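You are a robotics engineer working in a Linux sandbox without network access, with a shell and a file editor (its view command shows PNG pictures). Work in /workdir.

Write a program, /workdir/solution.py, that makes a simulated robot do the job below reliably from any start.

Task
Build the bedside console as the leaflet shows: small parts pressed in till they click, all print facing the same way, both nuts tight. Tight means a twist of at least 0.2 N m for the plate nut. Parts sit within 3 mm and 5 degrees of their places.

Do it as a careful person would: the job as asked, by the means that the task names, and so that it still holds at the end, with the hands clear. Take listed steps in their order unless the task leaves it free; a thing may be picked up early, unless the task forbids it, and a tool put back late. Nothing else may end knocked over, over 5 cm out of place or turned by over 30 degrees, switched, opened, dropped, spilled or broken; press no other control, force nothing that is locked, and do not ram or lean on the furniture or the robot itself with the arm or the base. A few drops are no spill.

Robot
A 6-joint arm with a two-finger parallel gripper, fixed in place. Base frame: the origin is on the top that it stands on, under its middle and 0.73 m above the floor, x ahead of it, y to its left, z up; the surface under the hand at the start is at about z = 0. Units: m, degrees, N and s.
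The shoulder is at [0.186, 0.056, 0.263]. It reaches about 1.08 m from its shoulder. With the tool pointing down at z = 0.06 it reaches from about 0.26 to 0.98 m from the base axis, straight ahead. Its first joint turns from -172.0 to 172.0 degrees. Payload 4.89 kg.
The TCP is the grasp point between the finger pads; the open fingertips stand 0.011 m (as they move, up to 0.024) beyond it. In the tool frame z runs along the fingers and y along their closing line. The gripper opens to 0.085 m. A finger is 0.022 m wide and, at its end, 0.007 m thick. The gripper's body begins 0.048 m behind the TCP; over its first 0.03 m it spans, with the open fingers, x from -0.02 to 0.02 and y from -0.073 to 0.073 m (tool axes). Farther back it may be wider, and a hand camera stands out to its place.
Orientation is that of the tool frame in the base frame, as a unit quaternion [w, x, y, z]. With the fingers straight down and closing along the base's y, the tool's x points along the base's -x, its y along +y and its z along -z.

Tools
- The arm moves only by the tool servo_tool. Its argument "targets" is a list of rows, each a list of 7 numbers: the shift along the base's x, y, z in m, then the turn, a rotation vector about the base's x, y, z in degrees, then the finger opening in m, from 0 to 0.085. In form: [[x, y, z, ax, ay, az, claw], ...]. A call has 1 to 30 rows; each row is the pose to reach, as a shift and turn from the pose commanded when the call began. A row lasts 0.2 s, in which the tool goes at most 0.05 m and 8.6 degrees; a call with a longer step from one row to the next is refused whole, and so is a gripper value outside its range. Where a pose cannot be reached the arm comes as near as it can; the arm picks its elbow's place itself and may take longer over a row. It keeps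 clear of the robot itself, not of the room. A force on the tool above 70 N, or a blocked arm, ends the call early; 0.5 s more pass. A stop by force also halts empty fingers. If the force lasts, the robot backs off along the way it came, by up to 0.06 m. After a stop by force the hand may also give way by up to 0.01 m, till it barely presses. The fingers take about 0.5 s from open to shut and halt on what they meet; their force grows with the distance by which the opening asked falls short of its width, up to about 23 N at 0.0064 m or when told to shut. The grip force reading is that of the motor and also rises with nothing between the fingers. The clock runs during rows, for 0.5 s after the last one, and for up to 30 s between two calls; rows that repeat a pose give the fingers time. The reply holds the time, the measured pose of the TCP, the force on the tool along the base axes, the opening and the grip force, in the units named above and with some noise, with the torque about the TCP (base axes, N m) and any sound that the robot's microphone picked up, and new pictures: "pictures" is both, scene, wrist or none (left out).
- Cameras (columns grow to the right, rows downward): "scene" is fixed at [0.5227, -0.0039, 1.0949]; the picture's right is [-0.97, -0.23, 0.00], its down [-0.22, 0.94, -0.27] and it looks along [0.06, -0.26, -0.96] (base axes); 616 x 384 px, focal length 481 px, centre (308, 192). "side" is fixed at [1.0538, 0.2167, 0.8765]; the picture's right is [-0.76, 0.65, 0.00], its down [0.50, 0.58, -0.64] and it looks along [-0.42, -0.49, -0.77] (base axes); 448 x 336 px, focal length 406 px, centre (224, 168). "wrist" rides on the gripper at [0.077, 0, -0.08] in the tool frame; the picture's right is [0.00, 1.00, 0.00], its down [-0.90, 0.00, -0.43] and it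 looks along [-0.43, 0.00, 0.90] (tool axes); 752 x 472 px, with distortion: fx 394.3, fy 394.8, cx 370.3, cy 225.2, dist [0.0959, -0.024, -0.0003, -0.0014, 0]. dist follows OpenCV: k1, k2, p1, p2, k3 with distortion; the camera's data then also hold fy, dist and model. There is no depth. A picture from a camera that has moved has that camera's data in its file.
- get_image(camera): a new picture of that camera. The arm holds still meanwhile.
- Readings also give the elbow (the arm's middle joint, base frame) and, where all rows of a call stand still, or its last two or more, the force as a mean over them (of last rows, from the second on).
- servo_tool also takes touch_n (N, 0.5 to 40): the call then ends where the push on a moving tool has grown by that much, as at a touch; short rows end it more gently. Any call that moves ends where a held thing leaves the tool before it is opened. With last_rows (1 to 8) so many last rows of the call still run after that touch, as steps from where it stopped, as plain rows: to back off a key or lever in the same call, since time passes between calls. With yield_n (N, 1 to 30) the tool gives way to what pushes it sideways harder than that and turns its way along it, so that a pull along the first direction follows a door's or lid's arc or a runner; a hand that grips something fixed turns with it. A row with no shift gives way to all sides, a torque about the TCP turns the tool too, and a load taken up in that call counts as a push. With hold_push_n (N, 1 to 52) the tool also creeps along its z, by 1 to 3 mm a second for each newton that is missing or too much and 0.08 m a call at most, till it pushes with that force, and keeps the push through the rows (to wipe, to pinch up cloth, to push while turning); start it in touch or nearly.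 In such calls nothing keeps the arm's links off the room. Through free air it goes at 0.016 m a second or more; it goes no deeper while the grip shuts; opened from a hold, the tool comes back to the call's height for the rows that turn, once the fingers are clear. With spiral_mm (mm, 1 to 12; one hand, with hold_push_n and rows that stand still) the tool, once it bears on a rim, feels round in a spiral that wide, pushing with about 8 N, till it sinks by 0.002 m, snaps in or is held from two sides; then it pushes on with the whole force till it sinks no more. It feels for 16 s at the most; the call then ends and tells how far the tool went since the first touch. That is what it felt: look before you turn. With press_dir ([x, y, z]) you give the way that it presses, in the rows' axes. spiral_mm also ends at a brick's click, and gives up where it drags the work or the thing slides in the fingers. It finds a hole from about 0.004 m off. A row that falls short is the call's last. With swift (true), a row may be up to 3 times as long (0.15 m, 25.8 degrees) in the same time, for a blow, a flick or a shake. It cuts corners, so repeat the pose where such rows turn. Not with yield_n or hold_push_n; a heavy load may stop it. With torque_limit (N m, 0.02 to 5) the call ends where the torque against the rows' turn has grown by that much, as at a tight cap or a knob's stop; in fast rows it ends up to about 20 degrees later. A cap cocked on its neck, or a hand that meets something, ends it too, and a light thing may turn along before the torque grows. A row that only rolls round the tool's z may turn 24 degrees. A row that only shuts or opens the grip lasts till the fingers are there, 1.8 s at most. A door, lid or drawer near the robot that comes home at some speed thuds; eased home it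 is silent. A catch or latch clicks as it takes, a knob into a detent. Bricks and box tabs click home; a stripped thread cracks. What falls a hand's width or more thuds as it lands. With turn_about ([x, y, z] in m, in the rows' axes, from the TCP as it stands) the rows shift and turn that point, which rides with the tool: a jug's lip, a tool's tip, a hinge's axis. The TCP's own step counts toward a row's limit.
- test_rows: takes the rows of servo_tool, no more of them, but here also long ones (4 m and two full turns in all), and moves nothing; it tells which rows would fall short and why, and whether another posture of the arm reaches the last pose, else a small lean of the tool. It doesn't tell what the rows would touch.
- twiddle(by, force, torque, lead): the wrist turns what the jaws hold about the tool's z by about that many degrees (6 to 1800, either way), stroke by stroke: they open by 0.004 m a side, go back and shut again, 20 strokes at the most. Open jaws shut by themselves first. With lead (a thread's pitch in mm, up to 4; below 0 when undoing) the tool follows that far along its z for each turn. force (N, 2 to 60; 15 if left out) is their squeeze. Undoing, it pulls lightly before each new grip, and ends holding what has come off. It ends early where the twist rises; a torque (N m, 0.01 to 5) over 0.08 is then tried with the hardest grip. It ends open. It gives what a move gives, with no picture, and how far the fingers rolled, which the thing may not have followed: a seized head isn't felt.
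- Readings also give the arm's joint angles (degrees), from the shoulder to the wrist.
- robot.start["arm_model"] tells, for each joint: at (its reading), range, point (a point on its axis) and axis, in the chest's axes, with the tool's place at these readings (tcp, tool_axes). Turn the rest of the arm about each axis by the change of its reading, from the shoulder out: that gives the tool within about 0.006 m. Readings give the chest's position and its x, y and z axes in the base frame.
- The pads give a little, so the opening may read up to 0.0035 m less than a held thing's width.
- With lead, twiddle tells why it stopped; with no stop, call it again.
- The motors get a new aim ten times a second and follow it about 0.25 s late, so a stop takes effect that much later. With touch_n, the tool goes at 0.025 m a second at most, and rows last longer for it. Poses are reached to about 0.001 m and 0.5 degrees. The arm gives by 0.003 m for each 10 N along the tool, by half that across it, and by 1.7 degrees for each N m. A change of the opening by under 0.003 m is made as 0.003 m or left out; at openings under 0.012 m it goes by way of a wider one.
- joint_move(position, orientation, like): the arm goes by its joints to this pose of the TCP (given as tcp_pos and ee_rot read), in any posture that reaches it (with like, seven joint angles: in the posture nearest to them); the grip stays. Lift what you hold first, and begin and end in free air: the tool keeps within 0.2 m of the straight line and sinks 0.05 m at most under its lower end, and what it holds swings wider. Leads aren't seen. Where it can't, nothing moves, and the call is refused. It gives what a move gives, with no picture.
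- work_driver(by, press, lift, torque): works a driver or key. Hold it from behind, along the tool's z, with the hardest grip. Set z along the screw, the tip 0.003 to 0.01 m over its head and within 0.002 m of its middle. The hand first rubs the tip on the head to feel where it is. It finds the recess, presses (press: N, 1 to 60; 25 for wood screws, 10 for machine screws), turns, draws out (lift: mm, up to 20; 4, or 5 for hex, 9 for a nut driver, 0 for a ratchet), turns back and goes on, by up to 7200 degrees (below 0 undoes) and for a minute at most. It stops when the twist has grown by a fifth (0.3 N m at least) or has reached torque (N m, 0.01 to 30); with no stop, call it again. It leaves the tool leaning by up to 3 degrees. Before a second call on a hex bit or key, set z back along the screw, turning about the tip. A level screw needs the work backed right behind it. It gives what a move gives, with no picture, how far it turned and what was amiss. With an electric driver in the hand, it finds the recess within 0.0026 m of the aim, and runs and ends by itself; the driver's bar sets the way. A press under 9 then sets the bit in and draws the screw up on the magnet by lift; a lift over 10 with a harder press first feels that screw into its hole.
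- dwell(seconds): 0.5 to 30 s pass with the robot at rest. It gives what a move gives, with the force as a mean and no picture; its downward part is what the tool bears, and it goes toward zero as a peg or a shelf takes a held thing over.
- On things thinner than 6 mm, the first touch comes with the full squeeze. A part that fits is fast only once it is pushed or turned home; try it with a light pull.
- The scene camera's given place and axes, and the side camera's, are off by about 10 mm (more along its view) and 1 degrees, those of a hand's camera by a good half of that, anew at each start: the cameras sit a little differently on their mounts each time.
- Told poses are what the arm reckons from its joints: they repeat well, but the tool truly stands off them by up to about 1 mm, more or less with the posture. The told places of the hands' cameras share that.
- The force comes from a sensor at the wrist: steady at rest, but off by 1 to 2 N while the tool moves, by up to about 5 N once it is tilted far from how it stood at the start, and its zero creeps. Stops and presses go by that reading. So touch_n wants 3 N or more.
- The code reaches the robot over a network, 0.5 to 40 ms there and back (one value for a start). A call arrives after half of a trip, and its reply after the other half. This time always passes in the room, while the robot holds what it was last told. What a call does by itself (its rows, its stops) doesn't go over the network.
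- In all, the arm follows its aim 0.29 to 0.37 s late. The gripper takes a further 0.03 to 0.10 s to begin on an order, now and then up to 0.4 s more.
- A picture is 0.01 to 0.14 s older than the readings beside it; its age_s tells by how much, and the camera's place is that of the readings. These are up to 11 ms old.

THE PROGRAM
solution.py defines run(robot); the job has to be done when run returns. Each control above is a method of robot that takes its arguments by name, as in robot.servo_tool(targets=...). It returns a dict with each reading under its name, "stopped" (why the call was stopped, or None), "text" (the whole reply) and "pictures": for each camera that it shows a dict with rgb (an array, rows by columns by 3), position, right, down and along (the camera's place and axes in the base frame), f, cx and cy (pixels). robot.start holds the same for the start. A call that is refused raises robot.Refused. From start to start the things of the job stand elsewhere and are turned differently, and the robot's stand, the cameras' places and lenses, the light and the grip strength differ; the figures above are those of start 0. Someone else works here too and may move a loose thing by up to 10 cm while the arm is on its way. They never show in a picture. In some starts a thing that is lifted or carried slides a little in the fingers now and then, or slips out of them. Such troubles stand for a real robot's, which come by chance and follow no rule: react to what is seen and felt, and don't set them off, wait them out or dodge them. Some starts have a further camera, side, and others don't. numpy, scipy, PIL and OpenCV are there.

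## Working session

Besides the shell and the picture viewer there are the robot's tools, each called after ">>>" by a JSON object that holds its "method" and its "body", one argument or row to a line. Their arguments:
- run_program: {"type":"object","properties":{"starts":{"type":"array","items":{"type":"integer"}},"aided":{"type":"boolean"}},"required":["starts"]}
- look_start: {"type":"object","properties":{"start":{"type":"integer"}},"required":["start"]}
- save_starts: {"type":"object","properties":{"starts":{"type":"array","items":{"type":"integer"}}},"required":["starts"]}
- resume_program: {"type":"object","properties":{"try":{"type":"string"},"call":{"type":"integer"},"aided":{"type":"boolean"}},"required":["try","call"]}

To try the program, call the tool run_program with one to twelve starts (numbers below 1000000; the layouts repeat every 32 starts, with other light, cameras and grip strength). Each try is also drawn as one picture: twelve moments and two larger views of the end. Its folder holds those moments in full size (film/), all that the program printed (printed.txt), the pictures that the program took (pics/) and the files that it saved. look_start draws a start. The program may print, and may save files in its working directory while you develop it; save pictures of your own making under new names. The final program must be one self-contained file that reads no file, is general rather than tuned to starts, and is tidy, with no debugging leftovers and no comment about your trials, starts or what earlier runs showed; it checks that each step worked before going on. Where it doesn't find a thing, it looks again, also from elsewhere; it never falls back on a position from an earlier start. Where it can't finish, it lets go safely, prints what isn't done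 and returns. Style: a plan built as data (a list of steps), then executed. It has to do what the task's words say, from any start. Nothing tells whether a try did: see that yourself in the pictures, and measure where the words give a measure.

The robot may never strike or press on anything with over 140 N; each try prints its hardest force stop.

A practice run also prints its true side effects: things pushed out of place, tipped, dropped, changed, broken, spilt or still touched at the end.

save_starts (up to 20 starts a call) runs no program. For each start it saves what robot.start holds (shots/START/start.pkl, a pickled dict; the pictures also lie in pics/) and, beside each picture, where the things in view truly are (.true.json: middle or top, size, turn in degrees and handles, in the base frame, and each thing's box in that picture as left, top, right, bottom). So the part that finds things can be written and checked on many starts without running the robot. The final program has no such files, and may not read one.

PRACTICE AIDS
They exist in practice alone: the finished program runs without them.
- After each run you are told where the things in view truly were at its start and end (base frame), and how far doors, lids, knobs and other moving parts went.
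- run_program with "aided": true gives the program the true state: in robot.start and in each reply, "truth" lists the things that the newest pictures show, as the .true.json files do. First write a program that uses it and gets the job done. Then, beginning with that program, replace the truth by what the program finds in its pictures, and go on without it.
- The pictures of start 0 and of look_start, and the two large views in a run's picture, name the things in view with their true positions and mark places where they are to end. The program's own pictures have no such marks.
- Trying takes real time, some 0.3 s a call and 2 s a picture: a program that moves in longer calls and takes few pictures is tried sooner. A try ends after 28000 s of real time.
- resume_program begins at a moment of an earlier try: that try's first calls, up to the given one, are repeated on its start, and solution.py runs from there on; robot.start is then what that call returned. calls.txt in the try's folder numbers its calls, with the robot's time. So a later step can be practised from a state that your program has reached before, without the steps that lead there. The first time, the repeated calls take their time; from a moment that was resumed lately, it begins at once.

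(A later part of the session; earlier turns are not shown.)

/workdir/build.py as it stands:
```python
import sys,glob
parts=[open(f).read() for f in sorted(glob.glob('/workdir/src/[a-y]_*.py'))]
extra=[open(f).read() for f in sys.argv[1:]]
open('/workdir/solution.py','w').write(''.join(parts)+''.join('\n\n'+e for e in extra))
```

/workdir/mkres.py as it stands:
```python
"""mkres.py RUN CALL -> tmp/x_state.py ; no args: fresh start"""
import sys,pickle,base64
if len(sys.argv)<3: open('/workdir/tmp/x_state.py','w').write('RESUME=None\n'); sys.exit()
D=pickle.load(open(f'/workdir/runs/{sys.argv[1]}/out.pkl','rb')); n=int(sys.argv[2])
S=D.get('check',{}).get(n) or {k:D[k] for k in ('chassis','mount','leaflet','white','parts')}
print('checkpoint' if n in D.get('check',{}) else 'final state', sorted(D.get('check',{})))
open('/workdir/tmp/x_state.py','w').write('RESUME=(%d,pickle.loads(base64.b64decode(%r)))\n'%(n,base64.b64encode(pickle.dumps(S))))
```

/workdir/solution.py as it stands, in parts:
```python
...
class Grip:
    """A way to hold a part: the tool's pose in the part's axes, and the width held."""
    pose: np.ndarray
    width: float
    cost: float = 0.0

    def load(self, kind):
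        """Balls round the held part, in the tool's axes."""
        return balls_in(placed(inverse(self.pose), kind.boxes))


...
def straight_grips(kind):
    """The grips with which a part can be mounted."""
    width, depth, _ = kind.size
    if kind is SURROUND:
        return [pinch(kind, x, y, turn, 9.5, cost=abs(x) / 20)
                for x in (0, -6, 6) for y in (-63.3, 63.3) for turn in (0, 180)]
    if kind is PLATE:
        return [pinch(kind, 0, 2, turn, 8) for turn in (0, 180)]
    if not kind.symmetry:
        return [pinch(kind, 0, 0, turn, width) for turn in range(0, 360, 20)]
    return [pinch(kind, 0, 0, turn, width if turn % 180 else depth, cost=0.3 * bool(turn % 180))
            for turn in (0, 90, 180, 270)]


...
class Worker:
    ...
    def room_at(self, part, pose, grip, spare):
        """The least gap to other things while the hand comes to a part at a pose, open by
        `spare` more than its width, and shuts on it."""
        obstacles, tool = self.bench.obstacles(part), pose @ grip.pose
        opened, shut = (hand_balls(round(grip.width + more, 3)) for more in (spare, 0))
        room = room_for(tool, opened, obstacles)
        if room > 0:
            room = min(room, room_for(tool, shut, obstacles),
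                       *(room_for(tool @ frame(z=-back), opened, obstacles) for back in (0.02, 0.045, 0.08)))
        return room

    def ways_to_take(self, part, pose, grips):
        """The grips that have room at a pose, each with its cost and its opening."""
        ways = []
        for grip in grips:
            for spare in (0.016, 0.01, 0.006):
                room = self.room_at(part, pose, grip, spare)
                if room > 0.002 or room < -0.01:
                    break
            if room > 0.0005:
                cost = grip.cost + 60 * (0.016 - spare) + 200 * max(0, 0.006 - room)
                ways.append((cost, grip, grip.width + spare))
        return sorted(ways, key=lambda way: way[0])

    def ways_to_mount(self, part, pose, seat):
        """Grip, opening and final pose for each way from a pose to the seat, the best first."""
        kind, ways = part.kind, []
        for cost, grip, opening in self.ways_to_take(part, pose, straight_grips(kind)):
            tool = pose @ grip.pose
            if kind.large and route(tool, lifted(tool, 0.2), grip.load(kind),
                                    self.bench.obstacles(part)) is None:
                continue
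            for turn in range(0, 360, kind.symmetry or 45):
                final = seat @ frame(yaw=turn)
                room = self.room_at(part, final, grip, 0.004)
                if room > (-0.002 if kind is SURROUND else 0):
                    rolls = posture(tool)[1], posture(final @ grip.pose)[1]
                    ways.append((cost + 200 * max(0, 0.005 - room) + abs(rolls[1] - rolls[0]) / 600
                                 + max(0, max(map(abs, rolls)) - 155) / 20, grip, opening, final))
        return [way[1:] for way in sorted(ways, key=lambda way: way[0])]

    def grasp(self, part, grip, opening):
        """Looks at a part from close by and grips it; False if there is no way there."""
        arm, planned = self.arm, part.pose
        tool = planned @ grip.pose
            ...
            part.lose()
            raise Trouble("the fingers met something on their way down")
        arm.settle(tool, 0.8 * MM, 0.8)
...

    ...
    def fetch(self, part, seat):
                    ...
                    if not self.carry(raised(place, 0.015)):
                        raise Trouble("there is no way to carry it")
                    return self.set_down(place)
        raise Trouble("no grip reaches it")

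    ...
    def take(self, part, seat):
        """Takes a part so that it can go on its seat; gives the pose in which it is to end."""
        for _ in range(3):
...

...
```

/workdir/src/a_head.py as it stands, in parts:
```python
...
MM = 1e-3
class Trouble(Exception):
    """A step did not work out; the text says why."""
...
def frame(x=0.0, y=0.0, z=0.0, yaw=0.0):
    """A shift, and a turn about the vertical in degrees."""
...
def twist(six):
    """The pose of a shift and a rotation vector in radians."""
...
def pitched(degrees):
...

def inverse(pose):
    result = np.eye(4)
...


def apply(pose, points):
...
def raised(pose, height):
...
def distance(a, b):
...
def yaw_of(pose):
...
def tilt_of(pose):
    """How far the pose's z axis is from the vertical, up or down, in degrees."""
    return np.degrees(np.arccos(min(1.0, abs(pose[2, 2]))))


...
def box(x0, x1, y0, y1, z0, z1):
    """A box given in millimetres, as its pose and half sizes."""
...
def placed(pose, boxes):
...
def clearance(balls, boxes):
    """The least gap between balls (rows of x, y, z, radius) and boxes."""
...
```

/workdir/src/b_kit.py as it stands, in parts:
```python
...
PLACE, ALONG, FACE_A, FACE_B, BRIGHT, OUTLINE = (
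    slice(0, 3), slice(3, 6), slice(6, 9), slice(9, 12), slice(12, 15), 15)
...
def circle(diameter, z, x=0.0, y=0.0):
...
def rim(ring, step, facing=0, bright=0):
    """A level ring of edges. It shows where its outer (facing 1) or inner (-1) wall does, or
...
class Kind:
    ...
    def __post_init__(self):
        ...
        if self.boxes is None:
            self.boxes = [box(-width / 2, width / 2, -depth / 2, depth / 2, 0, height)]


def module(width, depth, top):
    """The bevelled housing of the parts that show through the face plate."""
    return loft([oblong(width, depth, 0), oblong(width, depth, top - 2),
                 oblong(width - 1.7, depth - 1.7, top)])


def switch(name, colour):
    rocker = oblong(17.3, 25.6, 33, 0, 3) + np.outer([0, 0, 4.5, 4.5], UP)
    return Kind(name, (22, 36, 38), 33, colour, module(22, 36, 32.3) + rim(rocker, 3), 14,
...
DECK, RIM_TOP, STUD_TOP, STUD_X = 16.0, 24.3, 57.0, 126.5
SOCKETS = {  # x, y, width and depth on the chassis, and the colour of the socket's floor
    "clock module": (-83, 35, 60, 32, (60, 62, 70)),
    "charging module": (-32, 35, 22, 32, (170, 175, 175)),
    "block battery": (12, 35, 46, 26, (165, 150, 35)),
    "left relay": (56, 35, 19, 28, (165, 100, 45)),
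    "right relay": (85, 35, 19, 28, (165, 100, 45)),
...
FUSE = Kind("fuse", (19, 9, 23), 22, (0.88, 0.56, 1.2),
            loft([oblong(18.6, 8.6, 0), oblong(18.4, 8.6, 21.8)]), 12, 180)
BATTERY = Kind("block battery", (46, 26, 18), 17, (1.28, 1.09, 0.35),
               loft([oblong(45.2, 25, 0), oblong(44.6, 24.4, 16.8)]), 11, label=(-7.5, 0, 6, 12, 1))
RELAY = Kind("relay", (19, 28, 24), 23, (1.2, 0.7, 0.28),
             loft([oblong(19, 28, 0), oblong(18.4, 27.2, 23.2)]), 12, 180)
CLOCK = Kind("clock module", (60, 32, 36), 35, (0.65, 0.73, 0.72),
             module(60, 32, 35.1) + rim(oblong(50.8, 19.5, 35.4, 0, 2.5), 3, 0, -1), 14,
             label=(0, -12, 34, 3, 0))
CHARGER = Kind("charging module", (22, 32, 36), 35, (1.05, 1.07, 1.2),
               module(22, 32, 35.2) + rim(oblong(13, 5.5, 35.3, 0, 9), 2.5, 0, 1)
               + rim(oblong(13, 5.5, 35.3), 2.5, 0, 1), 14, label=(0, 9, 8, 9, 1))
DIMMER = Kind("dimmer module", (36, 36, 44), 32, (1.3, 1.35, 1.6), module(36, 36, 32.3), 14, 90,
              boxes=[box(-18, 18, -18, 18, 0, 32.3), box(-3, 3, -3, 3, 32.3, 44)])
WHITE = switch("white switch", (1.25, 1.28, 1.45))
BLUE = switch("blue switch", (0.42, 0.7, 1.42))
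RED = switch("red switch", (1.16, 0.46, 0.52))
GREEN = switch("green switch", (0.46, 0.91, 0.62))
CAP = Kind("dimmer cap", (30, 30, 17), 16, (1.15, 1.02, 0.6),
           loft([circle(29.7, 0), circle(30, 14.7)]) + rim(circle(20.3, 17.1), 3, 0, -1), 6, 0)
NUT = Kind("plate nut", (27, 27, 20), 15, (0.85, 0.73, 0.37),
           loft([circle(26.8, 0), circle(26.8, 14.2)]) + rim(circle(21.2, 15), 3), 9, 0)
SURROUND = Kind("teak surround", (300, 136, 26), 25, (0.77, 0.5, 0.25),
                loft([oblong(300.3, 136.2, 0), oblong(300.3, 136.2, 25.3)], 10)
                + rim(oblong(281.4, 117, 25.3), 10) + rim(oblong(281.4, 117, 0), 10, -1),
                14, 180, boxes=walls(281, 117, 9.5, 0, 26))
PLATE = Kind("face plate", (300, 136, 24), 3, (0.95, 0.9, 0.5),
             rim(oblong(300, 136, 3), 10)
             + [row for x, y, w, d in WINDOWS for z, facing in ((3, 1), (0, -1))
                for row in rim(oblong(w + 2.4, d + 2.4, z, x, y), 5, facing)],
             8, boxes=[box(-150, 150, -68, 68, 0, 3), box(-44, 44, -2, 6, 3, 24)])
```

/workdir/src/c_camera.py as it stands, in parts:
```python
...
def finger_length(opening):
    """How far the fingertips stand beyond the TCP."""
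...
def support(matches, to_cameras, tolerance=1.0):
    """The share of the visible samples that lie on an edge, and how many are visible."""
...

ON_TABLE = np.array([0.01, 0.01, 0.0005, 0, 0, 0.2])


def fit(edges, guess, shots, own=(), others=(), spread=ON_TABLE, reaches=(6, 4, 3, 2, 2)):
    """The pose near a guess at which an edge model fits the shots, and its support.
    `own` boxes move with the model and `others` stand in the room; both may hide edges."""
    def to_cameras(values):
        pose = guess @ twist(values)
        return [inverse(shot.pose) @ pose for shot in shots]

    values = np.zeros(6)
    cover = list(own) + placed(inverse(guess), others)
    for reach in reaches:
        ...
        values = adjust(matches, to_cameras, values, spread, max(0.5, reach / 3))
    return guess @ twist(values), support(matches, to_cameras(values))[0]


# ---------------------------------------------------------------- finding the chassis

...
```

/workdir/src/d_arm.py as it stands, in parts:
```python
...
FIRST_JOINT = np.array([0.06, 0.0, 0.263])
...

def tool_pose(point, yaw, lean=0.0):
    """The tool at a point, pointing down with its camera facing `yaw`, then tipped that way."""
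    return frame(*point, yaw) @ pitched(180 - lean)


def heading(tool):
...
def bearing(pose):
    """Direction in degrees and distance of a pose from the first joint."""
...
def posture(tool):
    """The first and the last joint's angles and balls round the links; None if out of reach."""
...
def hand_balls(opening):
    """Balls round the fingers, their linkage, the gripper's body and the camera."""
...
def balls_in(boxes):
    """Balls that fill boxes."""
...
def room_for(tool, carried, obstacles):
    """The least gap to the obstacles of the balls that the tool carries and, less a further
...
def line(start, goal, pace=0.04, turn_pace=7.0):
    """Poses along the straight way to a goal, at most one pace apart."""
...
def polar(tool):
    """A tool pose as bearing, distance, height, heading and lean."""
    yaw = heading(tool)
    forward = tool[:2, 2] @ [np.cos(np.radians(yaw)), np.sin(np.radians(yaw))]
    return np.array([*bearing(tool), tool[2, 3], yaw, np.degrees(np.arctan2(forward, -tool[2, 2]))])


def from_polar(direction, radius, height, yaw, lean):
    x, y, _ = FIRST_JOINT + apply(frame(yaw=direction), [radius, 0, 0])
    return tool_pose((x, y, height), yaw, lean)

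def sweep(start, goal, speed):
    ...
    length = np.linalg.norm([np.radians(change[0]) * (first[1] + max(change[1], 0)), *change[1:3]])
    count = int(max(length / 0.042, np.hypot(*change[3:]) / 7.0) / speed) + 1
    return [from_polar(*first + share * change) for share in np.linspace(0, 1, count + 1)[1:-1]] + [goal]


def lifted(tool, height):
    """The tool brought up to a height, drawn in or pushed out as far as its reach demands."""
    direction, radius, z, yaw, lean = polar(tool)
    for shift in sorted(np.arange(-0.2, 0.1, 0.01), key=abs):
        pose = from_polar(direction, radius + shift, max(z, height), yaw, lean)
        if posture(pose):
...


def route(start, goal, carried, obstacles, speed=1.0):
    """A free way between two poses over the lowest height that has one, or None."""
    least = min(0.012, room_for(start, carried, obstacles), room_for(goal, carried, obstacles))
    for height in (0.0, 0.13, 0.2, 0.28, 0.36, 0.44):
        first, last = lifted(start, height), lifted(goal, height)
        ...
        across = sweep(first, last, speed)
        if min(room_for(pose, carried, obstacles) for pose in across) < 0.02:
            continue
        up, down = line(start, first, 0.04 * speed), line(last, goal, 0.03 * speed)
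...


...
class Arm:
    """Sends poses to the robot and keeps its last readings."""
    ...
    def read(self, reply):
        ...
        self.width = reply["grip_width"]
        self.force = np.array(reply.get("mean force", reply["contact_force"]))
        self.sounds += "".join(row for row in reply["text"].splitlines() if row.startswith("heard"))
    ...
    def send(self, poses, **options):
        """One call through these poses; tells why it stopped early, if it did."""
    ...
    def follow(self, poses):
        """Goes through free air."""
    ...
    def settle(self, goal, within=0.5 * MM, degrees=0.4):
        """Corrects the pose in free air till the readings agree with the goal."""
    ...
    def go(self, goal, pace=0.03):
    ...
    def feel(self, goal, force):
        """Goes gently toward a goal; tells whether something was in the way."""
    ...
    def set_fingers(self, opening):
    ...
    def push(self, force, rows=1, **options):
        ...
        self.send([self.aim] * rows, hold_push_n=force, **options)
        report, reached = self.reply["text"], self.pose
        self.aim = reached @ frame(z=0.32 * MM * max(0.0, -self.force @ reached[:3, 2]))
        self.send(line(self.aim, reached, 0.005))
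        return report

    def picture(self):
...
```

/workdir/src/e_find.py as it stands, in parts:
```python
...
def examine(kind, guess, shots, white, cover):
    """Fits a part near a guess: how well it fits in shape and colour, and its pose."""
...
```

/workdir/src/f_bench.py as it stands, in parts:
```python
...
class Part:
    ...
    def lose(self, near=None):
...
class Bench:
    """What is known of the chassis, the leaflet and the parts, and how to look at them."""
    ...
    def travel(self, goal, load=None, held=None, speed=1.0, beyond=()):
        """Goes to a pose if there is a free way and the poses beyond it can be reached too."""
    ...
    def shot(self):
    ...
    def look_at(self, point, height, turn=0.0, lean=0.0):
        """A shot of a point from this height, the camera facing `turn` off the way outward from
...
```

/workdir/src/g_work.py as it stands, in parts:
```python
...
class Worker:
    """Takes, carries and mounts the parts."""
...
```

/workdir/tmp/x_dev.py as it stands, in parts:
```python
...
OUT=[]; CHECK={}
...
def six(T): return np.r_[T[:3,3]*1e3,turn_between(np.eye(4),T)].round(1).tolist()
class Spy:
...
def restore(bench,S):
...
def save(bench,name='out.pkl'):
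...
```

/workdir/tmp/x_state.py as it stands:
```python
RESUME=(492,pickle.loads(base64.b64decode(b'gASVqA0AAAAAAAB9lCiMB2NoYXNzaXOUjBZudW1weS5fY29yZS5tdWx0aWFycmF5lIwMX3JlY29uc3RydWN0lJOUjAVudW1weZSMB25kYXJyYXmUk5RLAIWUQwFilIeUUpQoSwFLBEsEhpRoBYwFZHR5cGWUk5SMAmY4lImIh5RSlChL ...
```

```bash
cd /workdir && cat > tmp/x_nut.py <<'EOF'
KS=[FUSE,BATTERY,RELAY,RELAY,CLOCK,CHARGER,WHITE,BLUE,RED,GREEN,DIMMER,SURROUND,PLATE,CAP,NUT,NUT]
def run(robot):
    spy=Spy(robot,RESUME[0]); arm=Arm(spy); bench=Bench(arm,KS); w=Worker(arm,bench); restore(bench,RESUME[1])
    def nuts(tag=''):
        tq=arm.reply['torque'][2]; F=arm.reply['contact_force']; arm.picture(); t=min([t for t in spy.truth if t['name']=='plate nut'],key=lambda t:np.linalg.norm(arm.pose[:3,3]-t['centre']))
        print('  ',tag,'Tz',tq,F,'nut',t['centre'],t['yaw'],'tcp',six(inverse(bench.chassis)@arm.pose)[:3],round(heading(arm.pose),1),'j6',arm.reply['joint angles'][-1],arm.reply['grasp_force'])
    def roll(deg,step,**k):
        n=int(abs(deg)/step); a=arm.aim
        poses=[a@frame(yaw=np.sign(deg)*step*(i+1)) for i in range(n)]
        st=arm.send(poses,**k)
        arm.aim=frame(*a[:3,3],heading(arm.aim))@pitched(180)
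    try:
        for x,tips in ((STUD_X,0.026),(-STUD_X,0.0335)):
            seat=bench.chassis@frame(x*MM,0,0.045)
            tool=tool_pose(apply(seat,[0,0,tips]),0); r=posture(tool)[1]; tool=tool@frame(yaw=-160-r)
            arm.set_fingers(0.037); bench.travel(raised(tool,0.04)); arm.go(tool); arm.settle(tool); nuts('start'); print(posture(tool)[1])
            for k in range(2):
                arm.set_fingers(0); roll(300,20,torque_limit=0.08); nuts('run')
                if arm.reply['stopped'] or k: break
                arm.set_fingers(0.037); back=posture(arm.aim)[1]+160; roll(-back,back/15)
            arm.set_fingers(0.037); back=posture(arm.aim)[1]+160; roll(-back,back/15); arm.set_fingers(0); nuts('regrip')
            for k in range(8): roll(8,4); nuts('step')
            roll(60,4,torque_limit=0.25); nuts('slow')
            arm.set_fingers(0.037); arm.set_fingers(0)
            roll(60,10,torque_limit=0.3); nuts('medium')
            arm.set_fingers(0.037); arm.set_fingers(0)
            roll(72,24,torque_limit=0.3); nuts('fast')
            arm.set_fingers(0.037); arm.go(raised(arm.aim,0.05))
    finally: save(bench)
EOF
python3 build.py tmp/x_dev.py tmp/x_state.py tmp/x_nut.py
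```

```text
(no output)
```

>>> {"method": "resume_program", "body": {
  "try": "011_start1",
  "call": 492,
  "aided": true
}}

```text
start 1: the program ran to its end; ended at 1199 s after 100 calls; force stops 0; side effects: none; picture: runs/013_start1/film.png
truly, at the start (base frame, m): teak surround middle [0.862, -0.354, 0.013], turned -89.0 degrees; face plate middle [0.357, -0.361, 0.012], turned -87.0 degrees; block battery middle [0.99, -0.305, 0.009], turned -75.0 degrees; relay middle [0.562, -0.477, 0.012], turned -148.0 degrees; relay middle [0.478, -0.437, 0.012], turned -83.0 degrees; fuse middle [0.99, -0.378, 0.012], turned 69.0 degrees; clock module middle [0.728, -0.471, 0.018], turned 114.0 degrees; charging module middle [0.622, -0.448, 0.018], turned 74.0 degrees; dimmer module middle [0.478, -0.196, 0.022], turned -61.0 degrees; white switch middle [0.753, -0.036, 0.019], turned 32.0 degrees; blue switch middle [0.743, -0.198, 0.019], turned 5.0 degrees; red switch middle [0.601, -0.19, 0.019], turned -65.0 degrees; green switch middle [0.701, -0.146, 0.019], turned 75.0 degrees; dimmer cap middle [0.435, -0.04, 0.009], turned 95.0 degrees; plate nut middle [0.127, -0.3, 0.01], turned -114.0 degrees; plate nut middle [0.226, -0.525, 0.01], turned -69.0 degrees
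truly, at the end (base frame, m): teak surround middle [0.598, -0.329, 0.029], turned 0.0 degrees; face plate middle [0.599, -0.33, 0.054], turned 180.0 degrees; clock module middle [0.681, -0.364, 0.034], turned -180.0 degrees; charging module middle [0.63, -0.364, 0.034], turned -180.0 degrees; dimmer module middle [0.544, -0.296, 0.038], turned -90.0 degrees; white switch middle [0.699, -0.296, 0.035], turned -179.0 degrees; blue switch middle [0.663, -0.296, 0.035], turned -180.0 degrees; red switch middle [0.627, -0.296, 0.035], turned -179.0 degrees; green switch middle [0.591, -0.296, 0.035], turned -180.0 degrees; dimmer cap middle [0.544, -0.296, 0.059], turned 60.0 degrees; plate nut middle [0.725, -0.329, 0.055], turned -178.0 degrees; plate nut middle [0.471, -0.329, 0.055], turned 144.0 degrees; console chassis middle [0.598, -0.329, 0.028], turned 180.0 degrees; leaflet middle [0.6, -0.629, 0.133], turned 180.0 degrees; pump middle [1.155, -0.316, 0.073], turned 180.0 degrees; pump middle [1.155, -0.241, 0.073], turned -180.0 degrees
, 0.7] nut [0.472, -0.329, 0.055] 144.0 tcp [128.4, -2.5, 70.5] -47.6 j6 -6.0 27.7
   start Tz 0.02 [0.4, 1.4, 0.3] nut [0.726, -0.329, 0.056] -180.0 tcp [-126.4, 0.0, 78.1] 123.1 j6 -159.9 0.1
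-160.00000000000003
   #553 servo {'torque_limit': 0.08} t 1153.0 z 0.0761 F [4.9, 5.9, -0.3] w 0.0269 
   run Tz 0.05 [4.9, 5.9, -0.3] nut [0.726, -0.329, 0.055] -120.0 tcp [-127.1, -1.4, 77.4] -177.0 j6 140.2 27.9
   #558 servo {'torque_limit': 0.08} t 1161.7 z 0.0771 F [0.5, 2.1, 0.5] w 0.0265 stopped in row 4: the torque grew by the amount asked; c.p. is now the measured one
   run Tz 0.01 [0.5, 2.1, 0.5] nut [0.726, -0.329, 0.055] 169.0 tcp [-125.3, -0.4, 78.4] 60.0 j6 -96.8 27.9
   regrip Tz 0.0 [3.8, 2.5, 0.4] nut [0.725, -0.329, 0.055] 169.0 tcp [-126.0, -1.0, 78.3] 123.5 j6 -160.4 27.5
   step Tz 0.27 [2.0, 3.1, 0.1] nut [0.725, -0.329, 0.055] 163.0 tcp [-126.0, -0.7, 78.3] 116.1 j6 -153.0 28.0
   step Tz 0.3 [2.4, 3.1, 0.4] nut [0.725, -0.329, 0.055] 159.0 tcp [-126.0, -0.5, 78.2] 108.1 j6 -145.0 27.8
   step Tz 0.22 [3.0, 2.5, 0.6] nut [0.725, -0.329, 0.055] 159.0 tcp [-125.8, -0.5, 78.2] 100.1 j6 -137.0 27.2
   step Tz 0.1 [3.1, 2.1, 0.6] nut [0.725, -0.329, 0.055] 159.0 tcp [-125.5, -0.2, 78.2] 91.6 j6 -128.6 27.7
   step Tz 0.17 [3.8, 3.6, 0.5] nut [0.725, -0.329, 0.055] 159.0 tcp [-125.5, -0.6, 78.3] 84.0 j6 -120.8 27.6
   step Tz 0.3 [0.7, 1.0, 0.1] nut [0.725, -0.329, 0.055] 159.0 tcp [-125.4, -0.6, 78.2] 76.0 j6 -112.9 27.5
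   step Tz 0.2 [1.3, 1.5, 0.6] nut [0.725, -0.329, 0.055] 158.0 tcp [-125.3, -0.7, 78.2] 68.0 j6 -104.8 27.8
   step Tz 0.07 [0.2, 1.6, 0.1] nut [0.725, -0.329, 0.055] 158.0 tcp [-125.3, -0.7, 78.2] 59.9 j6 -96.7 28.0
   #580 servo {'torque_limit': 0.25} t 1186.6 z 0.0769 F [0.7, 1.5, 0.4] w 0.0261 stopped in row 4: the torque grew by the amount asked; c.p. is now the measured one
   slow Tz -0.1 [0.7, 1.5, 0.4] nut [0.725, -0.329, 0.055] 158.0 tcp [-125.2, -0.8, 78.2] 52.0 j6 -88.8 28.2
   #584 servo {'torque_limit': 0.3} t 1190.8 z 0.077 F [0.7, 1.6, 0.7] w 0.0265 stopped in row 2: the torque grew by the amount asked; c.p. is now the measured one
   medium Tz 0.02 [0.7, 1.6, 0.7] nut [0.725, -0.329, 0.055] 158.0 tcp [-125.1, -0.8, 78.3] 50.3 j6 -87.1 28.1
   #588 servo {'torque_limit': 0.3} t 1194.7 z 0.077 F [1.1, 1.0, -0.6] w 0.0261 stopped in row 2: the torque grew by the amount asked; c.p. is now the measured one
   fast Tz 0.09 [1.1, 1.0, -0.6] nut [0.725, -0.329, 0.055] -178.0 tcp [-125.1, -1.0, 78.3] 47.6 j6 -84.4 27.6
```

```bash
cd /workdir && head -22 runs/013_start1/printed.txt | cut -c1-240
```

```text
   start Tz 0.02 [0.8, 1.3, 0.0] nut [0.472, -0.329, 0.056] 142.0 tcp [126.2, 0.1, 71.4] 106.5 j6 -159.7 0.1
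-160.0
   #501 servo {'torque_limit': 0.08} t 1082.7 z 0.0691 F [-2.1, 8.1, 0.0] w 0.0261 
   run Tz 0.05 [-2.1, 8.1, 0.0] nut [0.472, -0.329, 0.055] -149.0 tcp [126.9, -1.9, 70.4] 166.4 j6 140.4 28.0
   #506 servo {'torque_limit': 0.08} t 1091.8 z 0.0698 F [-0.1, 1.3, -0.1] w 0.0261 stopped in row 4: the torque grew by the amount asked; c.p. is now the measured one
   run Tz -0.04 [-0.1, 1.3, -0.1] nut [0.472, -0.329, 0.055] 151.0 tcp [129.6, -0.0, 71.1] 45.9 j6 -99.4 28.1
   regrip Tz 0.02 [7.2, 4.2, 0.7] nut [0.472, -0.329, 0.055] 152.0 tcp [127.3, -0.4, 71.1] 107.1 j6 -160.3 28.4
   step Tz 0.09 [4.2, 1.7, 0.4] nut [0.472, -0.329, 0.055] 144.0 tcp [127.5, -0.4, 71.1] 99.0 j6 -152.3 27.8
   step Tz 0.18 [3.9, 2.1, 0.2] nut [0.472, -0.329, 0.055] 136.0 tcp [127.7, -0.4, 71.1] 91.3 j6 -144.6 27.4
   step Tz 0.29 [4.1, 2.4, 0.1] nut [0.472, -0.329, 0.055] 130.0 tcp [128.0, -0.5, 71.0] 83.2 j6 -136.5 27.9
   step Tz 0.35 [3.4, 2.0, -0.3] nut [0.472, -0.329, 0.055] 125.0 tcp [128.3, -0.2, 70.9] 75.5 j6 -128.8 27.5
   step Tz 0.22 [3.7, 0.4, 0.2] nut [0.472, -0.329, 0.055] 124.0 tcp [128.5, -0.0, 71.1] 67.4 j6 -120.8 27.6
   step Tz 0.14 [4.2, 1.2, -0.2] nut [0.472, -0.329, 0.055] 124.0 tcp [128.9, 0.1, 71.1] 59.0 j6 -112.4 27.3
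   step Tz 0.16 [-0.3, 2.1, -0.2] nut [0.472, -0.329, 0.055] 124.0 tcp [129.3, -0.2, 71.2] 50.9 j6 -104.3 28.3
   step Tz 0.33 [-0.4, 2.1, 0.1] nut [0.472, -0.329, 0.055] 124.0 tcp [129.6, -0.4, 71.1] 43.5 j6 -96.9 28.0
   #528 servo {'torque_limit': 0.25} t 1119.6 z 0.0693 F [-1.5, 9.3, 1.6] w 0.0265 
   slow Tz 0.35 [-1.5, 9.3, 1.6] nut [0.472, -0.329, 0.055] 123.0 tcp [129.7, -2.3, 70.6] -16.6 j6 -37.2 27.7
   #532 servo {'torque_limit': 0.3} t 1124.9 z 0.069 F [2.4, 2.0, 0.5] w 0.0265 stopped in row 5: the torque grew by the amount asked; c.p. is now the measured one
   medium Tz 0.03 [2.4, 2.0, 0.5] nut [0.472, -0.329, 0.055] 123.0 tcp [128.5, -2.3, 70.3] -44.5 j6 -9.2 27.7
   #536 servo {'torque_limit': 0.3} t 1128.8 z 0.0692 F [0.4, 1.8, 0.7] w 0.0265 stopped in row 2: the torque grew by the amount asked; c.p. is now the measured one
   fast Tz -0.05 [0.4, 1.8, 0.7] nut [0.472, -0.329, 0.055] 144.0 tcp [128.4, -2.5, 70.5] -47.6 j6 -6.0 27.7
   start Tz 0.02 [0.4, 1.4, 0.3] nut [0.726, -0.329, 0.056] -180.0 tcp [-126.4, 0.0, 78.1] 123.1 j6 -159.9 0.1
```

```bash
cd /workdir && python3 - <<'EOF'
import re
s=open('src/a_head.py').read()
s=s.replace('''def inverse(pose):''','''def rolled(degrees):
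    return twist([0, 0, 0, np.radians(degrees), 0, 0])


def inverse(pose):''')
s=s.replace('''    """How far the pose's z axis is from the vertical, up or down, in degrees."""
    return np.degrees(np.arccos(min(1.0, abs(pose[2, 2]))))''','''    """How far the pose's z axis is from pointing up, in degrees."""
    return np.degrees(np.arccos(np.clip(pose[2, 2], -1, 1)))''')
open('src/a_head.py','w').write(s)
s=open('src/d_arm.py').read()
s=s.replace('''def tool_pose(point, yaw, lean=0.0):
    """The tool at a point, pointing down with its camera facing `yaw`, then tipped that way."""
    return frame(*point, yaw) @ pitched(180 - lean)''','''def tool_pose(point, yaw, lean=0.0, side=0.0):
    """The tool at a point, pointing down with its camera on the side opposite `yaw`, then
    tipped toward `yaw` and sideways."""
    return frame(*point, yaw) @ rolled(side) @ pitched(180 - lean)''')
s=s.replace('''    """A tool pose as bearing, distance, height, heading and lean."""
    yaw = heading(tool)
    forward = tool[:2, 2] @ [np.cos(np.radians(yaw)), np.sin(np.radians(yaw))]
    return np.array([*bearing(tool), tool[2, 3], yaw, np.degrees(np.arctan2(forward, -tool[2, 2]))])


def from_polar(direction, radius, height, yaw, lean):
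    x, y, _ = FIRST_JOINT + apply(frame(yaw=direction), [radius, 0, 0])
    return tool_pose((x, y, height), yaw, lean)''','''    """A tool pose as bearing, distance, height, heading, lean and sideways lean."""
    lean, side = np.degrees([np.arctan2(-tool[2, 0], -tool[2, 2]), np.arcsin(tool[2, 1])])
    return np.array([*bearing(tool), tool[2, 3], heading(tool), lean, side])


def from_polar(direction, radius, height, *angles):
    x, y, _ = FIRST_JOINT + apply(frame(yaw=direction), [radius, 0, 0])
    return tool_pose((x, y, height), *angles)''')
s=s.replace("np.hypot(*change[3:]) / 7.0","np.linalg.norm(change[3:]) / 7.0")
s=s.replace('''    direction, radius, z, yaw, lean = polar(tool)
''','''    direction, radius, z, *angles = polar(tool)
''').replace("max(z, height), yaw, lean)","max(z, height), *angles)")
s=s.replace('''        report, reached = self.reply["text"], self.pose
        self.aim = reached @ frame(z=0.32 * MM * max(0.0, -self.force @ reached[:3, 2]))
        self.send(line(self.aim, reached, 0.005))
        return report
''','''        reached = self.pose
        if not self.reply["stopped"]:
            self.aim = reached @ frame(z=0.32 * MM * max(0.0, -self.force @ reached[:3, 2]))
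            self.send(line(self.aim, reached, 0.005))
''')
s=s.replace('''self.force = np.array(reply.get("mean force", reply["contact_force"]))''','''self.force, self.torque = np.array(reply["contact_force"]), np.array(reply["torque"])''')
open('src/d_arm.py','w').write(s)
EOF
grep -n tilt_of src/*.py; cat > tmp/t17.py <<'EOF'
exec(open('/workdir/dev.py').read())
T=tool_pose((0.5,0.1,0.2),33,25,-12); print(polar(T), np.abs(from_polar(*polar(T))-T).max())
T=tool_pose((0.5,0.,0.2),0,45); print(T[:3,2],apply(T,[0.077,0,-0.08]))
EOF
python3 tmp/t17.py
```

```text
src/a_head.py:73:def tilt_of(pose):
[ 12.804   0.451   0.2    33.     25.    -12.   ] 1.1102230246251565e-16
[ 0.707  0.    -0.707] [0.389 0.    0.202]
```

```bash
cd /workdir && python3 - <<'EOF'
s=open('src/c_camera.py').read()
s=s.replace('''ON_TABLE = np.array([0.01, 0.01, 0.0005, 0, 0, 0.2])
''','''LEVEL = np.array([0.01, 0.01, 0.0005, 0, 0, 0.2])   # how far a fit may shift and turn a thing
FREE = np.array([0.01, 0.01, 0.01, 0.2, 0.2, 0.2])
''').replace("spread=ON_TABLE","spread=LEVEL")
s=s.replace('''    def to_cameras(values):
        pose = guess @ twist(values)
        return [inverse(shot.pose) @ pose for shot in shots]

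    values = np.zeros(6)
''','''    def moved(values):
        return pivot @ twist(values) @ inverse(pivot) @ guess

    def to_cameras(values):
        pose = moved(values)
        return [inverse(shot.pose) @ pose for shot in shots]

    values, pivot = np.zeros(6), frame(*apply(guess, edges[:, PLACE].mean(0)))
''').replace("return guess @ twist(values), support(matches, to_cameras(values))[0]\n\n\n# ---------------------------------------------------------------- finding the chassis","return moved(values), support(matches, to_cameras(values))[0]\n\n\n# ---------------------------------------------------------------- finding the chassis")
open('src/c_camera.py','w').write(s)
s=open('src/d_arm.py').read()
s=s.replace("for height in (0.0, 0.13, 0.2, 0.28, 0.36, 0.44):","for height in (0.0, 0.07, 0.085, 0.1, 0.115, 0.13, 0.16, 0.2, 0.28, 0.36, 0.44):")
s=s.replace("        if min(room_for(pose, carried, obstacles) for pose in across) < 0.02:\n","        if any(room_for(pose, carried, obstacles) < 0.02 for pose in across):\n")
open('src/d_arm.py','w').write(s)
s=open('src/b_kit.py').read()
s=s.replace("rim(circle(21.2, 15), 3), 9, 0)","rim(circle(21.2, 15), 3), 3, 0)").replace("rim(circle(20.3, 17.1), 3, 0, -1), 6, 0)","rim(circle(20.3, 17.1), 3, 0, -1), 5, 0)")
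s=s.replace('''            self.boxes = [box(-width / 2, width / 2, -depth / 2, depth / 2, 0, height)]
''','''            self.boxes = [box(-width / 2, width / 2, -depth / 2, depth / 2, 0, height)]
        self.centre = np.array([0, 0, self.top / 2 * MM])
        self.hull = np.array([apply(pose, half * corner) for pose, half in self.boxes
                              for corner in itertools.product((-1, 0, 1), repeat=3)])

    def rests(self):
        """The part lying flat over the origin: upright, on each of its sides, and upside down."""
        for turn in (np.eye(4), pitched(90), pitched(-90), rolled(90), rolled(-90), rolled(180)):
            x, y, _ = apply(turn, self.centre)
            yield frame(-x, -y, -apply(turn, self.hull)[:, 2].min()) @ turn
''')
open('src/b_kit.py','w').write(s)
EOF
cat > src/g_work.py <<'EOF'


# ---------------------------------------------------------------- grips

STEEPEST = 70       # the most that the tool leans, in degrees


@dataclass
class Grip:
    """A way to hold a part: the tool's pose in the part's axes, and the width held."""
    pose: np.ndarray
    width: float
    cost: float = 0.0

    def load(self, kind):
        """Balls round the held part, in the tool's axes."""
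        return balls_in(placed(inverse(self.pose), kind.boxes))

    def slant(self, pose):
        """How far the tool leans when the part has this pose."""
        return 180 - tilt_of(pose @ self.pose)


def pinch(kind, x, y, turn, width, lean=0.0, cost=0.0):
    """A grip from above at a place on a part, given in mm, with the tool turned and leaning."""
    slant = np.radians(abs(lean))
    tips = 5 + 11 * np.sin(slant) if lean else kind.grip
    hold = max(tips, 0.65 * min(kind.size[2], 26))
    back = finger_length(width * MM) - (hold - tips) / np.cos(slant) * MM
    tool = tool_pose(np.array([x, y, hold]) * MM, turn, lean) @ frame(z=-back)
    return Grip(tool, width * MM, cost)


def straight_grips(kind):
    """The grips with which a part can be mounted."""
    width, depth, _ = kind.size
    if kind is SURROUND:
        return [pinch(kind, x, y, turn, 9.5, cost=abs(x) / 20)
                for x in (0, -6, 6) for y in (-63.3, 63.3) for turn in (0, 180)]
    if kind is PLATE:
        return [pinch(kind, 0, 2, turn, 8) for turn in (0, 180)]
    if not kind.symmetry:
        return [pinch(kind, 0, 0, turn, width) for turn in range(0, 360, 20)]
    return [pinch(kind, 0, 0, turn, width if turn % 180 else depth, cost=0.3 * bool(turn % 180))
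            for turn in (0, 90, 180, 270)]


def edge_grips(kind):
    """The grips with which a large part can be moved out of an awkward place."""
    if kind is SURROUND:
        places = ([(x, y, 0, 9.5) for x in (0, -60, 60, -110, 110) for y in (-63.3, 63.3)]
                  + [(x, 0, 90, 9.5) for x in (-145.3, 145.3)])
    else:
        places = [(x, 2, 0, 8) for x in (0, -18, 18, -34, 34)]
    return [pinch(kind, x, y, turn + half, across, lean, abs(x) / 100)
            for x, y, turn, across in places for half in (0, 180)
            for lean in (0, 15, -15, 30, -30, 45, -45)]


def body_grips(kind, pose):
    """The grips on a small part, whichever way it lies."""
    width, depth, _ = kind.size
    turns = np.arange(0, 360, 90)
    if not kind.symmetry:
        level = np.degrees(np.arctan2(pose[2, 1], pose[2, 0]))
        turns = level + np.arange(0, 360, 30 if abs(pose[2, 2]) > 0.9 else 180)
    grips = []
    for turn, lean in itertools.product(turns, range(-180, 180, 15)):
        across, along = (width, depth) if turn % 180 else (depth, width)
        extent = np.abs(pitched(lean)[0, [0, 2]]) @ (kind.top, along) / 2
        for cost, tips in ((0, 5), (0.4, 0), (1.2, min(-3, 9 - extent))):
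            back = finger_length(across * MM) - tips * MM
            grips.append(Grip(tool_pose(kind.centre, turn, lean) @ frame(z=-back), across * MM, cost))
    return [grip for grip in grips if grip.slant(pose) < STEEPEST]


# ---------------------------------------------------------------- taking and putting down

class Hand:
    """Takes parts, carries them and puts them down."""

    def __init__(self, arm, bench):
        self.arm, self.bench = arm, bench
        self.held = self.grip = None

    def room_at(self, part, pose, grip, spare):
        """The least gap to other things while the hand comes to a part at a pose, open by
        `spare` more than its width, and shuts on it."""
        obstacles, tool = self.bench.obstacles(part), pose @ grip.pose
        opened, shut = (hand_balls(round(grip.width + more, 3)) for more in (spare, 0))
        room = room_for(tool, opened, obstacles)
        if room > 0:
            room = min(room, room_for(tool, shut, obstacles),
                       *(room_for(tool @ frame(z=-back), opened, obstacles) for back in (0.02, 0.045, 0.08)))
        return room

    def ways_to_take(self, part, pose, grips):
        """The grips that have room at a pose, each with its cost and its opening."""
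        ways = []
        for grip in grips:
            for spare in (0.016, 0.01, 0.006):
                room = self.room_at(part, pose, grip, spare)
                if room > 0.002 or room < -0.01:
                    break
            if room > 0.0005:
                cost = (grip.cost + grip.slant(pose) / 40 + 60 * (0.016 - spare)
                        + 200 * max(0, 0.006 - room))
                ways.append((cost, grip, grip.width + spare))
        return sorted(ways, key=lambda way: way[0])

    def ways_to_mount(self, part, pose, seat):
        """Grip, opening and final pose for each way from a pose to the seat, the best first."""
        kind, ways = part.kind, []
        if tilt_of(pose) > 3:
            return []
        for cost, grip, opening in self.ways_to_take(part, pose, straight_grips(kind)):
            tool = pose @ grip.pose
            if kind.large and route(tool, lifted(tool, 0.14), grip.load(kind),
                                    self.bench.obstacles(part)) is None:
                continue
            for turn in range(0, 360, kind.symmetry or 45):
                final = seat @ frame(yaw=turn)
                room = self.room_at(part, raised(final, 0.008 * (kind is NUT)), grip, 0.004)
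                if room > (-0.002 if kind is SURROUND else 0):
                    rolls = posture(tool)[1], posture(final @ grip.pose)[1]
                    ways.append((cost + 200 * max(0, 0.005 - room) + abs(rolls[1] - rolls[0]) / 600
                                 + max(0, max(map(abs, rolls)) - 155) / 20, grip, opening, final))
        return [way[1:] for way in sorted(ways, key=lambda way: way[0])]

    def grasp(self, part, grip, opening):
        """Looks at a part from close by and grips it; False if there is no way there."""
        arm, planned = self.arm, part.pose
        tool = planned @ grip.pose
        if not self.bench.travel(tool @ frame(z=-0.08), beyond=[tool]):
            return False
        arm.set_fingers(max(opening, 0.06))
        self.bench.review(part, self.bench.shot())
        if part.pose is None or distance(part.pose, planned) > 0.004:
            raise Trouble("it is not where it was")
        tool, arm.opening = part.pose @ grip.pose, opening
        above = tool @ frame(z=-(max(part.kind.size[2], 30) + 4) * MM)
        arm.follow(line(arm.aim, above, 0.015) + [above])
        arm.settle(above, 0.8 * MM, 0.8)
        if arm.feel(tool, 6):
            part.lose()
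            raise Trouble("the fingers met something on their way down")
        arm.settle(tool, 0.8 * MM, 0.8)
        arm.set_fingers(0)
        if not -0.0036 < arm.width - grip.width < 0.002:
            arm.set_fingers(opening)
            part.lose()
            raise Trouble("the fingers did not close on it as they should")
        self.held, self.grip = part, Grip(grip.pose, arm.width)
        return True

    def held_pose(self):
        return self.arm.pose @ inverse(self.grip.pose)

    def carry(self, pose):
        """Carries the held part to a pose."""
        kind = self.held.kind
        if not self.bench.travel(pose @ self.grip.pose, self.grip.load(kind), self.held,
                                 0.5 if kind.large else 0.85):
            raise Trouble("there is no way to carry it")

    def release(self, pose, spare=0.005):
        """Lets go of the held part, which stays at a pose, and draws the hand back."""
        self.held.pose, self.held = pose, None
        self.arm.set_fingers(self.grip.width + spare)
        self.arm.send(line(self.arm.aim, self.arm.aim @ frame(z=-0.03), 0.007))
        self.arm.go(raised(self.arm.aim, 0.04))

    def set_down(self, pose):
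        """Carries the held part to a pose on the table and leaves it there."""
        self.carry(raised(pose, 0.022))
        self.arm.feel(raised(pose, -0.003) @ self.grip.pose, 4)
        self.release(pose, 0.01)

    def free_places(self, part, rest, near):
        """Poses in which a part lies at ease on the table, the nearest to a pose first."""
        x, y = np.mgrid[-0.36:0.37:0.03, -0.3:0.13:0.03]
        spots = apply(self.bench.chassis, np.c_[x.ravel(), y.ravel(), 0 * x.ravel()])
        obstacles, body = self.bench.obstacles(part), balls_in(part.kind.boxes)
        turns = sorted(range(-180, 180, 30), key=abs)
        for spot in sorted(spots, key=lambda spot: np.linalg.norm(spot - near[:3, 3])):
            if 0.36 < bearing(frame(*spot))[1] < 0.82 and clearance(np.array([[*spot, 0.03]]), obstacles) > 0:
                for turn in turns:
                    place = frame(*spot, yaw_of(near) + turn) @ rest
                    if clearance(np.c_[apply(place, body[:, :3]), body[:, 3]], obstacles) > 0.028:
                        yield place

    def place_for(self, part, grip, rest, seat):
        """A free place where the hand can leave a part lying so, and from which it can be
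        mounted if it is upright; None if there is none."""
        for place in itertools.islice(self.free_places(part, rest, part.pose), 150):
            if self.room_at(part, place, grip, 0.01) > 0.002 and (
                    tilt_of(rest) or self.ways_to_mount(part, place, seat)):
                return place
        return None

    def move_aside(self, part, seat, rests=None):
        """Puts a part on a free place of the table, upright if the hand can turn it so far."""
        kind = part.kind
        grips = straight_grips(kind) if kind.large else body_grips(kind, part.pose)
        ways = self.ways_to_take(part, part.pose, grips)
        for rest in rests or itertools.islice(kind.rests(), 1 if kind.large else 5):
            able = [way for way in ways if way[1].slant(rest) < STEEPEST]
            for _, grip, opening in sorted(able, key=lambda way: way[0] + way[1].slant(rest) / 40)[:10]:
                place = self.place_for(part, grip, rest, seat)
                if place is not None and self.grasp(part, grip, opening):
                    self.set_down(place)
                    return True
        return False

    def slide(self, part, seat):
        """Slides a large part over the table to a place from which it can be mounted."""
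        obstacles, body = self.bench.obstacles(part), balls_in(part.kind.boxes)
        ways = self.ways_to_take(part, part.pose, edge_grips(part.kind))[:12]

        def is_free(pose):
            return (clearance(np.c_[apply(pose, body[:, :3]), body[:, 3]], obstacles) > 0.005
                    and (np.abs(apply(inverse(self.bench.chassis), pose[:3, 3])[:2]) < (0.38, 0.28)).all())

        for length, direction, turn in itertools.product(np.arange(0.03, 0.25, 0.03), range(0, 360, 20),
                                                         (0, 15, -15)):
            place = frame(*apply(frame(yaw=direction), [length, 0, 0])) @ part.pose @ frame(yaw=turn)
            if not (is_free(place) and self.ways_to_mount(part, place, seat)):
                continue
            for _, grip, opening in ways:
                balls = np.vstack([hand_balls(round(opening, 3)), grip.load(part.kind)])
                if (all(room_for(raised(pose, 0.004) @ grip.pose, balls, obstacles) > 0
                        for pose in line(part.pose, place, 0.01, 2)) and self.grasp(part, grip, opening)):
                    self.arm.follow([pose @ grip.pose for pose in line(part.pose, place, 0.01, 2)])
                    self.release(place, 0.01)
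                    return True
        return False

    def take(self, part, seat):
        """Takes a part so that it can go on its seat; gives the pose in which it is to end."""
        for _ in range(4):
            for grip, opening, final in self.ways_to_mount(part, part.pose, seat)[:8]:
                if self.grasp(part, grip, opening):
                    return final
            on_table = part.pose[2, 3] < 0.005 and tilt_of(part.pose) < 3
            if not (part.kind.large and on_table and self.slide(part, seat) or self.move_aside(part, seat)):
                break
        raise Trouble("no grip reaches it")
EOF
cat > tmp/x_topple.py <<'EOF'
KS=[FUSE,BATTERY,RELAY,RELAY,CLOCK,CHARGER,WHITE,BLUE,RED,GREEN,DIMMER,SURROUND,PLATE,CAP,NUT,NUT]
def run(robot):
    spy=Spy(robot,RESUME[0]); arm=Arm(spy); bench=Bench(arm,KS); w=Hand(arm,bench); restore(bench,RESUME[1]); seat=bench.chassis
    old=bench.review
    def review(part,shot):
        if tilt_of(part.pose)<3:
            m,p=examine(part.kind,part.pose,[shot],bench.white,[])
            if not part.kind.symmetry: p=frame(*p[:3,3],yaw_of(part.pose))
            p[2,3]=bench.chassis[2,3]; part.pose=p
    bench.review=review
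    def photos(part,tag):
        spy.tag=part.kind.name+' '+tag; n=len(OUT); arm.set_fingers(0.085); c=apply(part.pose,part.kind.centre)
        for turn in (0,90,-90,170): bench.look_at(c,0.07,turn,15)
        for r in OUT[n:]: r['pose']=part.pose.copy()
        print(spy.tag,spy.n,len(OUT)-n,[(t['centre'],t['yaw'],t['tilt']) for t in spy.truth if t['name']==part.kind.name],c.round(3)); spy.tag=''
    try:
        for i,seq in ((10,(0,1,5)),(8,(0,3,5)),(13,(0,1,5)),(15,(0,1,5)),(2,(0,1,5)),(0,(3,0,5)),(1,(3,0,5)),(4,(3,5)),(5,(1,5)),(6,(2,))):
            part=bench.parts[i]; R=list(part.kind.rests())
            try:
                for j in seq:
                    if j==0 and tilt_of(part.pose)<3: photos(part,'rest0'); continue
                    t=time.time(); ok=False
                    if j==5 and tilt_of(part.pose)<3: w.move_aside(part,seat,[R[1],R[3]])
                    w.ways_to_mount=lambda *a:True
                    ok=w.move_aside(part,seat,[R[j]]); print('moved',ok,round(time.time()-t))
                    if ok: photos(part,'rest%d'%j)
            except Trouble as e:
                print('TROUBLE',part.kind.name,e); w.held=None; arm.set_fingers(0.085); arm.go(raised(arm.aim,0.06))
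                if part.pose is None: part.pose=part.last_seen
    finally: save(bench)
EOF
python3 mkres.py 011_start1 87 && python3 build.py tmp/x_dev.py tmp/x_state.py tmp/x_topple.py && cat > tmp/t18.py <<'EOF'
exec(open('/workdir/dev.py').read())
# offline planner check over layouts
class FakeArm: pass
CH=pickle.load(open('tmp/chposes.pkl','rb'))
def sock(n): return (*SOCKETS[n][:2],DECK)
ORDER=[(FUSE,sock('fuse')),(BATTERY,sock('block battery')),(RELAY,sock('left relay')),(RELAY,sock('right relay'))]+[(k,sock(k.name)) for k in (CLOCK,CHARGER,WHITE,BLUE,RED,GREEN,DIMMER)]+[(SURROUND,(0,0,DECK)),(PLATE,(0,0,42)),(CAP,(54,-33,51)),(NUT,(-STUD_X,0,45)),(NUT,(STUD_X,0,45))]
print(type(CH), CH[0] if not isinstance(CH,dict) else CH[0])
EOF
python3 tmp/t18.py
```

```text
checkpoint [87, 121, 159, 197, 218, 240, 261, 281, 306, 326, 351, 372, 391, 410, 429, 465]
<class 'dict'> [np.float64(0.5720000000000001), np.float64(-0.32499999999999996), np.float64(3.141592653589793)]
```

>>> {"method": "resume_program", "body": {
  "try": "011_start1",
  "call": 87,
  "aided": true
}}

```text
start 1: the program ran to its end; ended at 860 s after 455 calls; force stops 0; side effects: none; picture: runs/014_start1/film.png
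truly, at the start (base frame, m): teak surround middle [0.862, -0.354, 0.013], turned -89.0 degrees; face plate middle [0.357, -0.361, 0.012], turned -87.0 degrees; block battery middle [0.99, -0.305, 0.009], turned -75.0 degrees; relay middle [0.562, -0.477, 0.012], turned -148.0 degrees; relay middle [0.478, -0.437, 0.012], turned -83.0 degrees; fuse middle [0.99, -0.378, 0.012], turned 69.0 degrees; clock module middle [0.728, -0.471, 0.018], turned 114.0 degrees; charging module middle [0.622, -0.448, 0.018], turned 74.0 degrees; dimmer module middle [0.478, -0.196, 0.022], turned -61.0 degrees; white switch middle [0.753, -0.036, 0.019], turned 32.0 degrees; blue switch middle [0.743, -0.198, 0.019], turned 5.0 degrees; red switch middle [0.601, -0.19, 0.019], turned -65.0 degrees; green switch middle [0.701, -0.146, 0.019], turned 75.0 degrees; dimmer cap middle [0.435, -0.04, 0.009], turned 95.0 degrees; plate nut middle [0.127, -0.3, 0.01], turned -114.0 degrees; plate nut middle [0.226, -0.525, 0.01], turned -69.0 degrees
truly, at the end (base frame, m): teak surround middle [0.862, -0.354, 0.013], turned -89.0 degrees; face plate middle [0.357, -0.361, 0.012], turned -87.0 degrees; block battery middle [0.989, -0.306, 0.009], turned -75.0 degrees; relay middle [0.562, -0.477, 0.012], turned -148.0 degrees; relay middle [0.479, -0.451, 0.012], turned 9.0 degrees; fuse middle [0.99, -0.378, 0.012], turned 69.0 degrees; clock module middle [0.81, -0.15, 0.018], turned 174.0 degrees; charging module middle [0.631, -0.451, 0.018], turned 104.0 degrees; dimmer module middle [0.48, -0.21, 0.022], turned 118.0 degrees; white switch middle [0.749, -0.029, 0.011], turned 108.0 degrees; blue switch middle [0.743, -0.198, 0.019], turned 5.0 degrees; red switch middle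 [0.6, -0.209, 0.016], turned 175.0 degrees; green switch middle [0.701, -0.146, 0.019], turned 75.0 degrees; dimmer cap middle [0.433, 0.058, 0.009], turned 97.0 degrees; plate nut middle [0.127, -0.3, 0.01], turned -114.0 degrees; plate nut middle [0.243, -0.451, 0.013], turned 94.0 degrees
alse 0
relay rest0 311 4 [([0.562, -0.477, 0.012], -148.0, 0), ([0.478, -0.437, 0.012], -83.0, 0)] [ 0.477 -0.438  0.01 ]
   #323 servo {'touch_n': 4} t 498.7 z 0.0242 F [0.8, 1.3, 1.1] w 0.0281 stopped in row 7: the force on the tool changed by as much as was asked; c.p. now lies on the row's line, as far along as the tool got
moved True 20
relay rest1 340 4 [([0.562, -0.477, 0.012], -148.0, 0), ([0.478, -0.451, 0.01], 9.0, 90)] [ 0.48  -0.451  0.008]
   #350 servo {'touch_n': 4} t 542.1 z 0.0261 F [0.3, 0.7, 1.4] w 0.0281 stopped in row 7: the force on the tool changed by as much as was asked; c.p. now lies on the row's line, as far along as the tool got
moved True 18
relay rest5 367 4 [([0.562, -0.477, 0.012], -148.0, 0), ([0.479, -0.451, 0.012], 9.0, 180)] [ 0.48  -0.451  0.011]
moved False 0
fuse rest0 381 4 [([0.99, -0.378, 0.012], 69.0, 0)] [ 0.99  -0.378  0.01 ]
moved False 0
moved False 0
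block battery rest0 394 4 [([0.99, -0.305, 0.009], -75.0, 0)] [ 0.989 -0.306  0.007]
TROUBLE block battery there is no way to carry it
   #416 servo {'touch_n': 4} t 635.5 z 0.0231 F [1.8, 1.2, 1.6] w 0.0601 stopped in row 7: the force on the tool changed by as much as was asked; c.p. now lies on the row's line, as far along as the tool got
moved True 20
clock module rest3 434 4 [([0.81, -0.15, 0.016], 174.0, 90)] [ 0.809 -0.151  0.015]
   #450 servo {'touch_n': 4} t 691.7 z 0.036 F [1.8, 1.4, 1.3] w 0.0601 stopped in row 7: the force on the tool changed by as much as was asked; c.p. now lies on the row's line, as far along as the tool got
moved True 20
clock module rest5 468 4 [([0.81, -0.15, 0.018], 174.0, 180)] [ 0.809 -0.151  0.017]
moved False 0
   #480 servo {'touch_n': 4} t 751.3 z 0.0309 F [0.7, 1.2, 2.1] w 0.0218 stopped in row 7: the force on the tool changed by as much as was asked; c.p. now lies on the row's line, as far along as the tool got
   #493 servo {'touch_n': 4} t 772.7 z 0.0338 F [1.1, 1.0, 1.8] w 0.0218 stopped in row 7: the force on the tool changed by as much as was asked; c.p. now lies on the row's line, as far along as the tool got
moved True 37
charging module rest5 510 4 [([0.631, -0.451, 0.018], 104.0, 180)] [ 0.63  -0.451  0.017]
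   #523 servo {'touch_n': 4} t 826.3 z 0.0217 F [2.0, 0.9, 1.5] w 0.0359 stopped in row 7: the force on the tool changed by as much as was asked; c.p. now lies on the row's line, as far along as the tool got
moved True 27
white switch rest2 542 4 [([0.749, -0.029, 0.011], 108.0, 90)] [ 0.749 -0.031  0.01 ]
```

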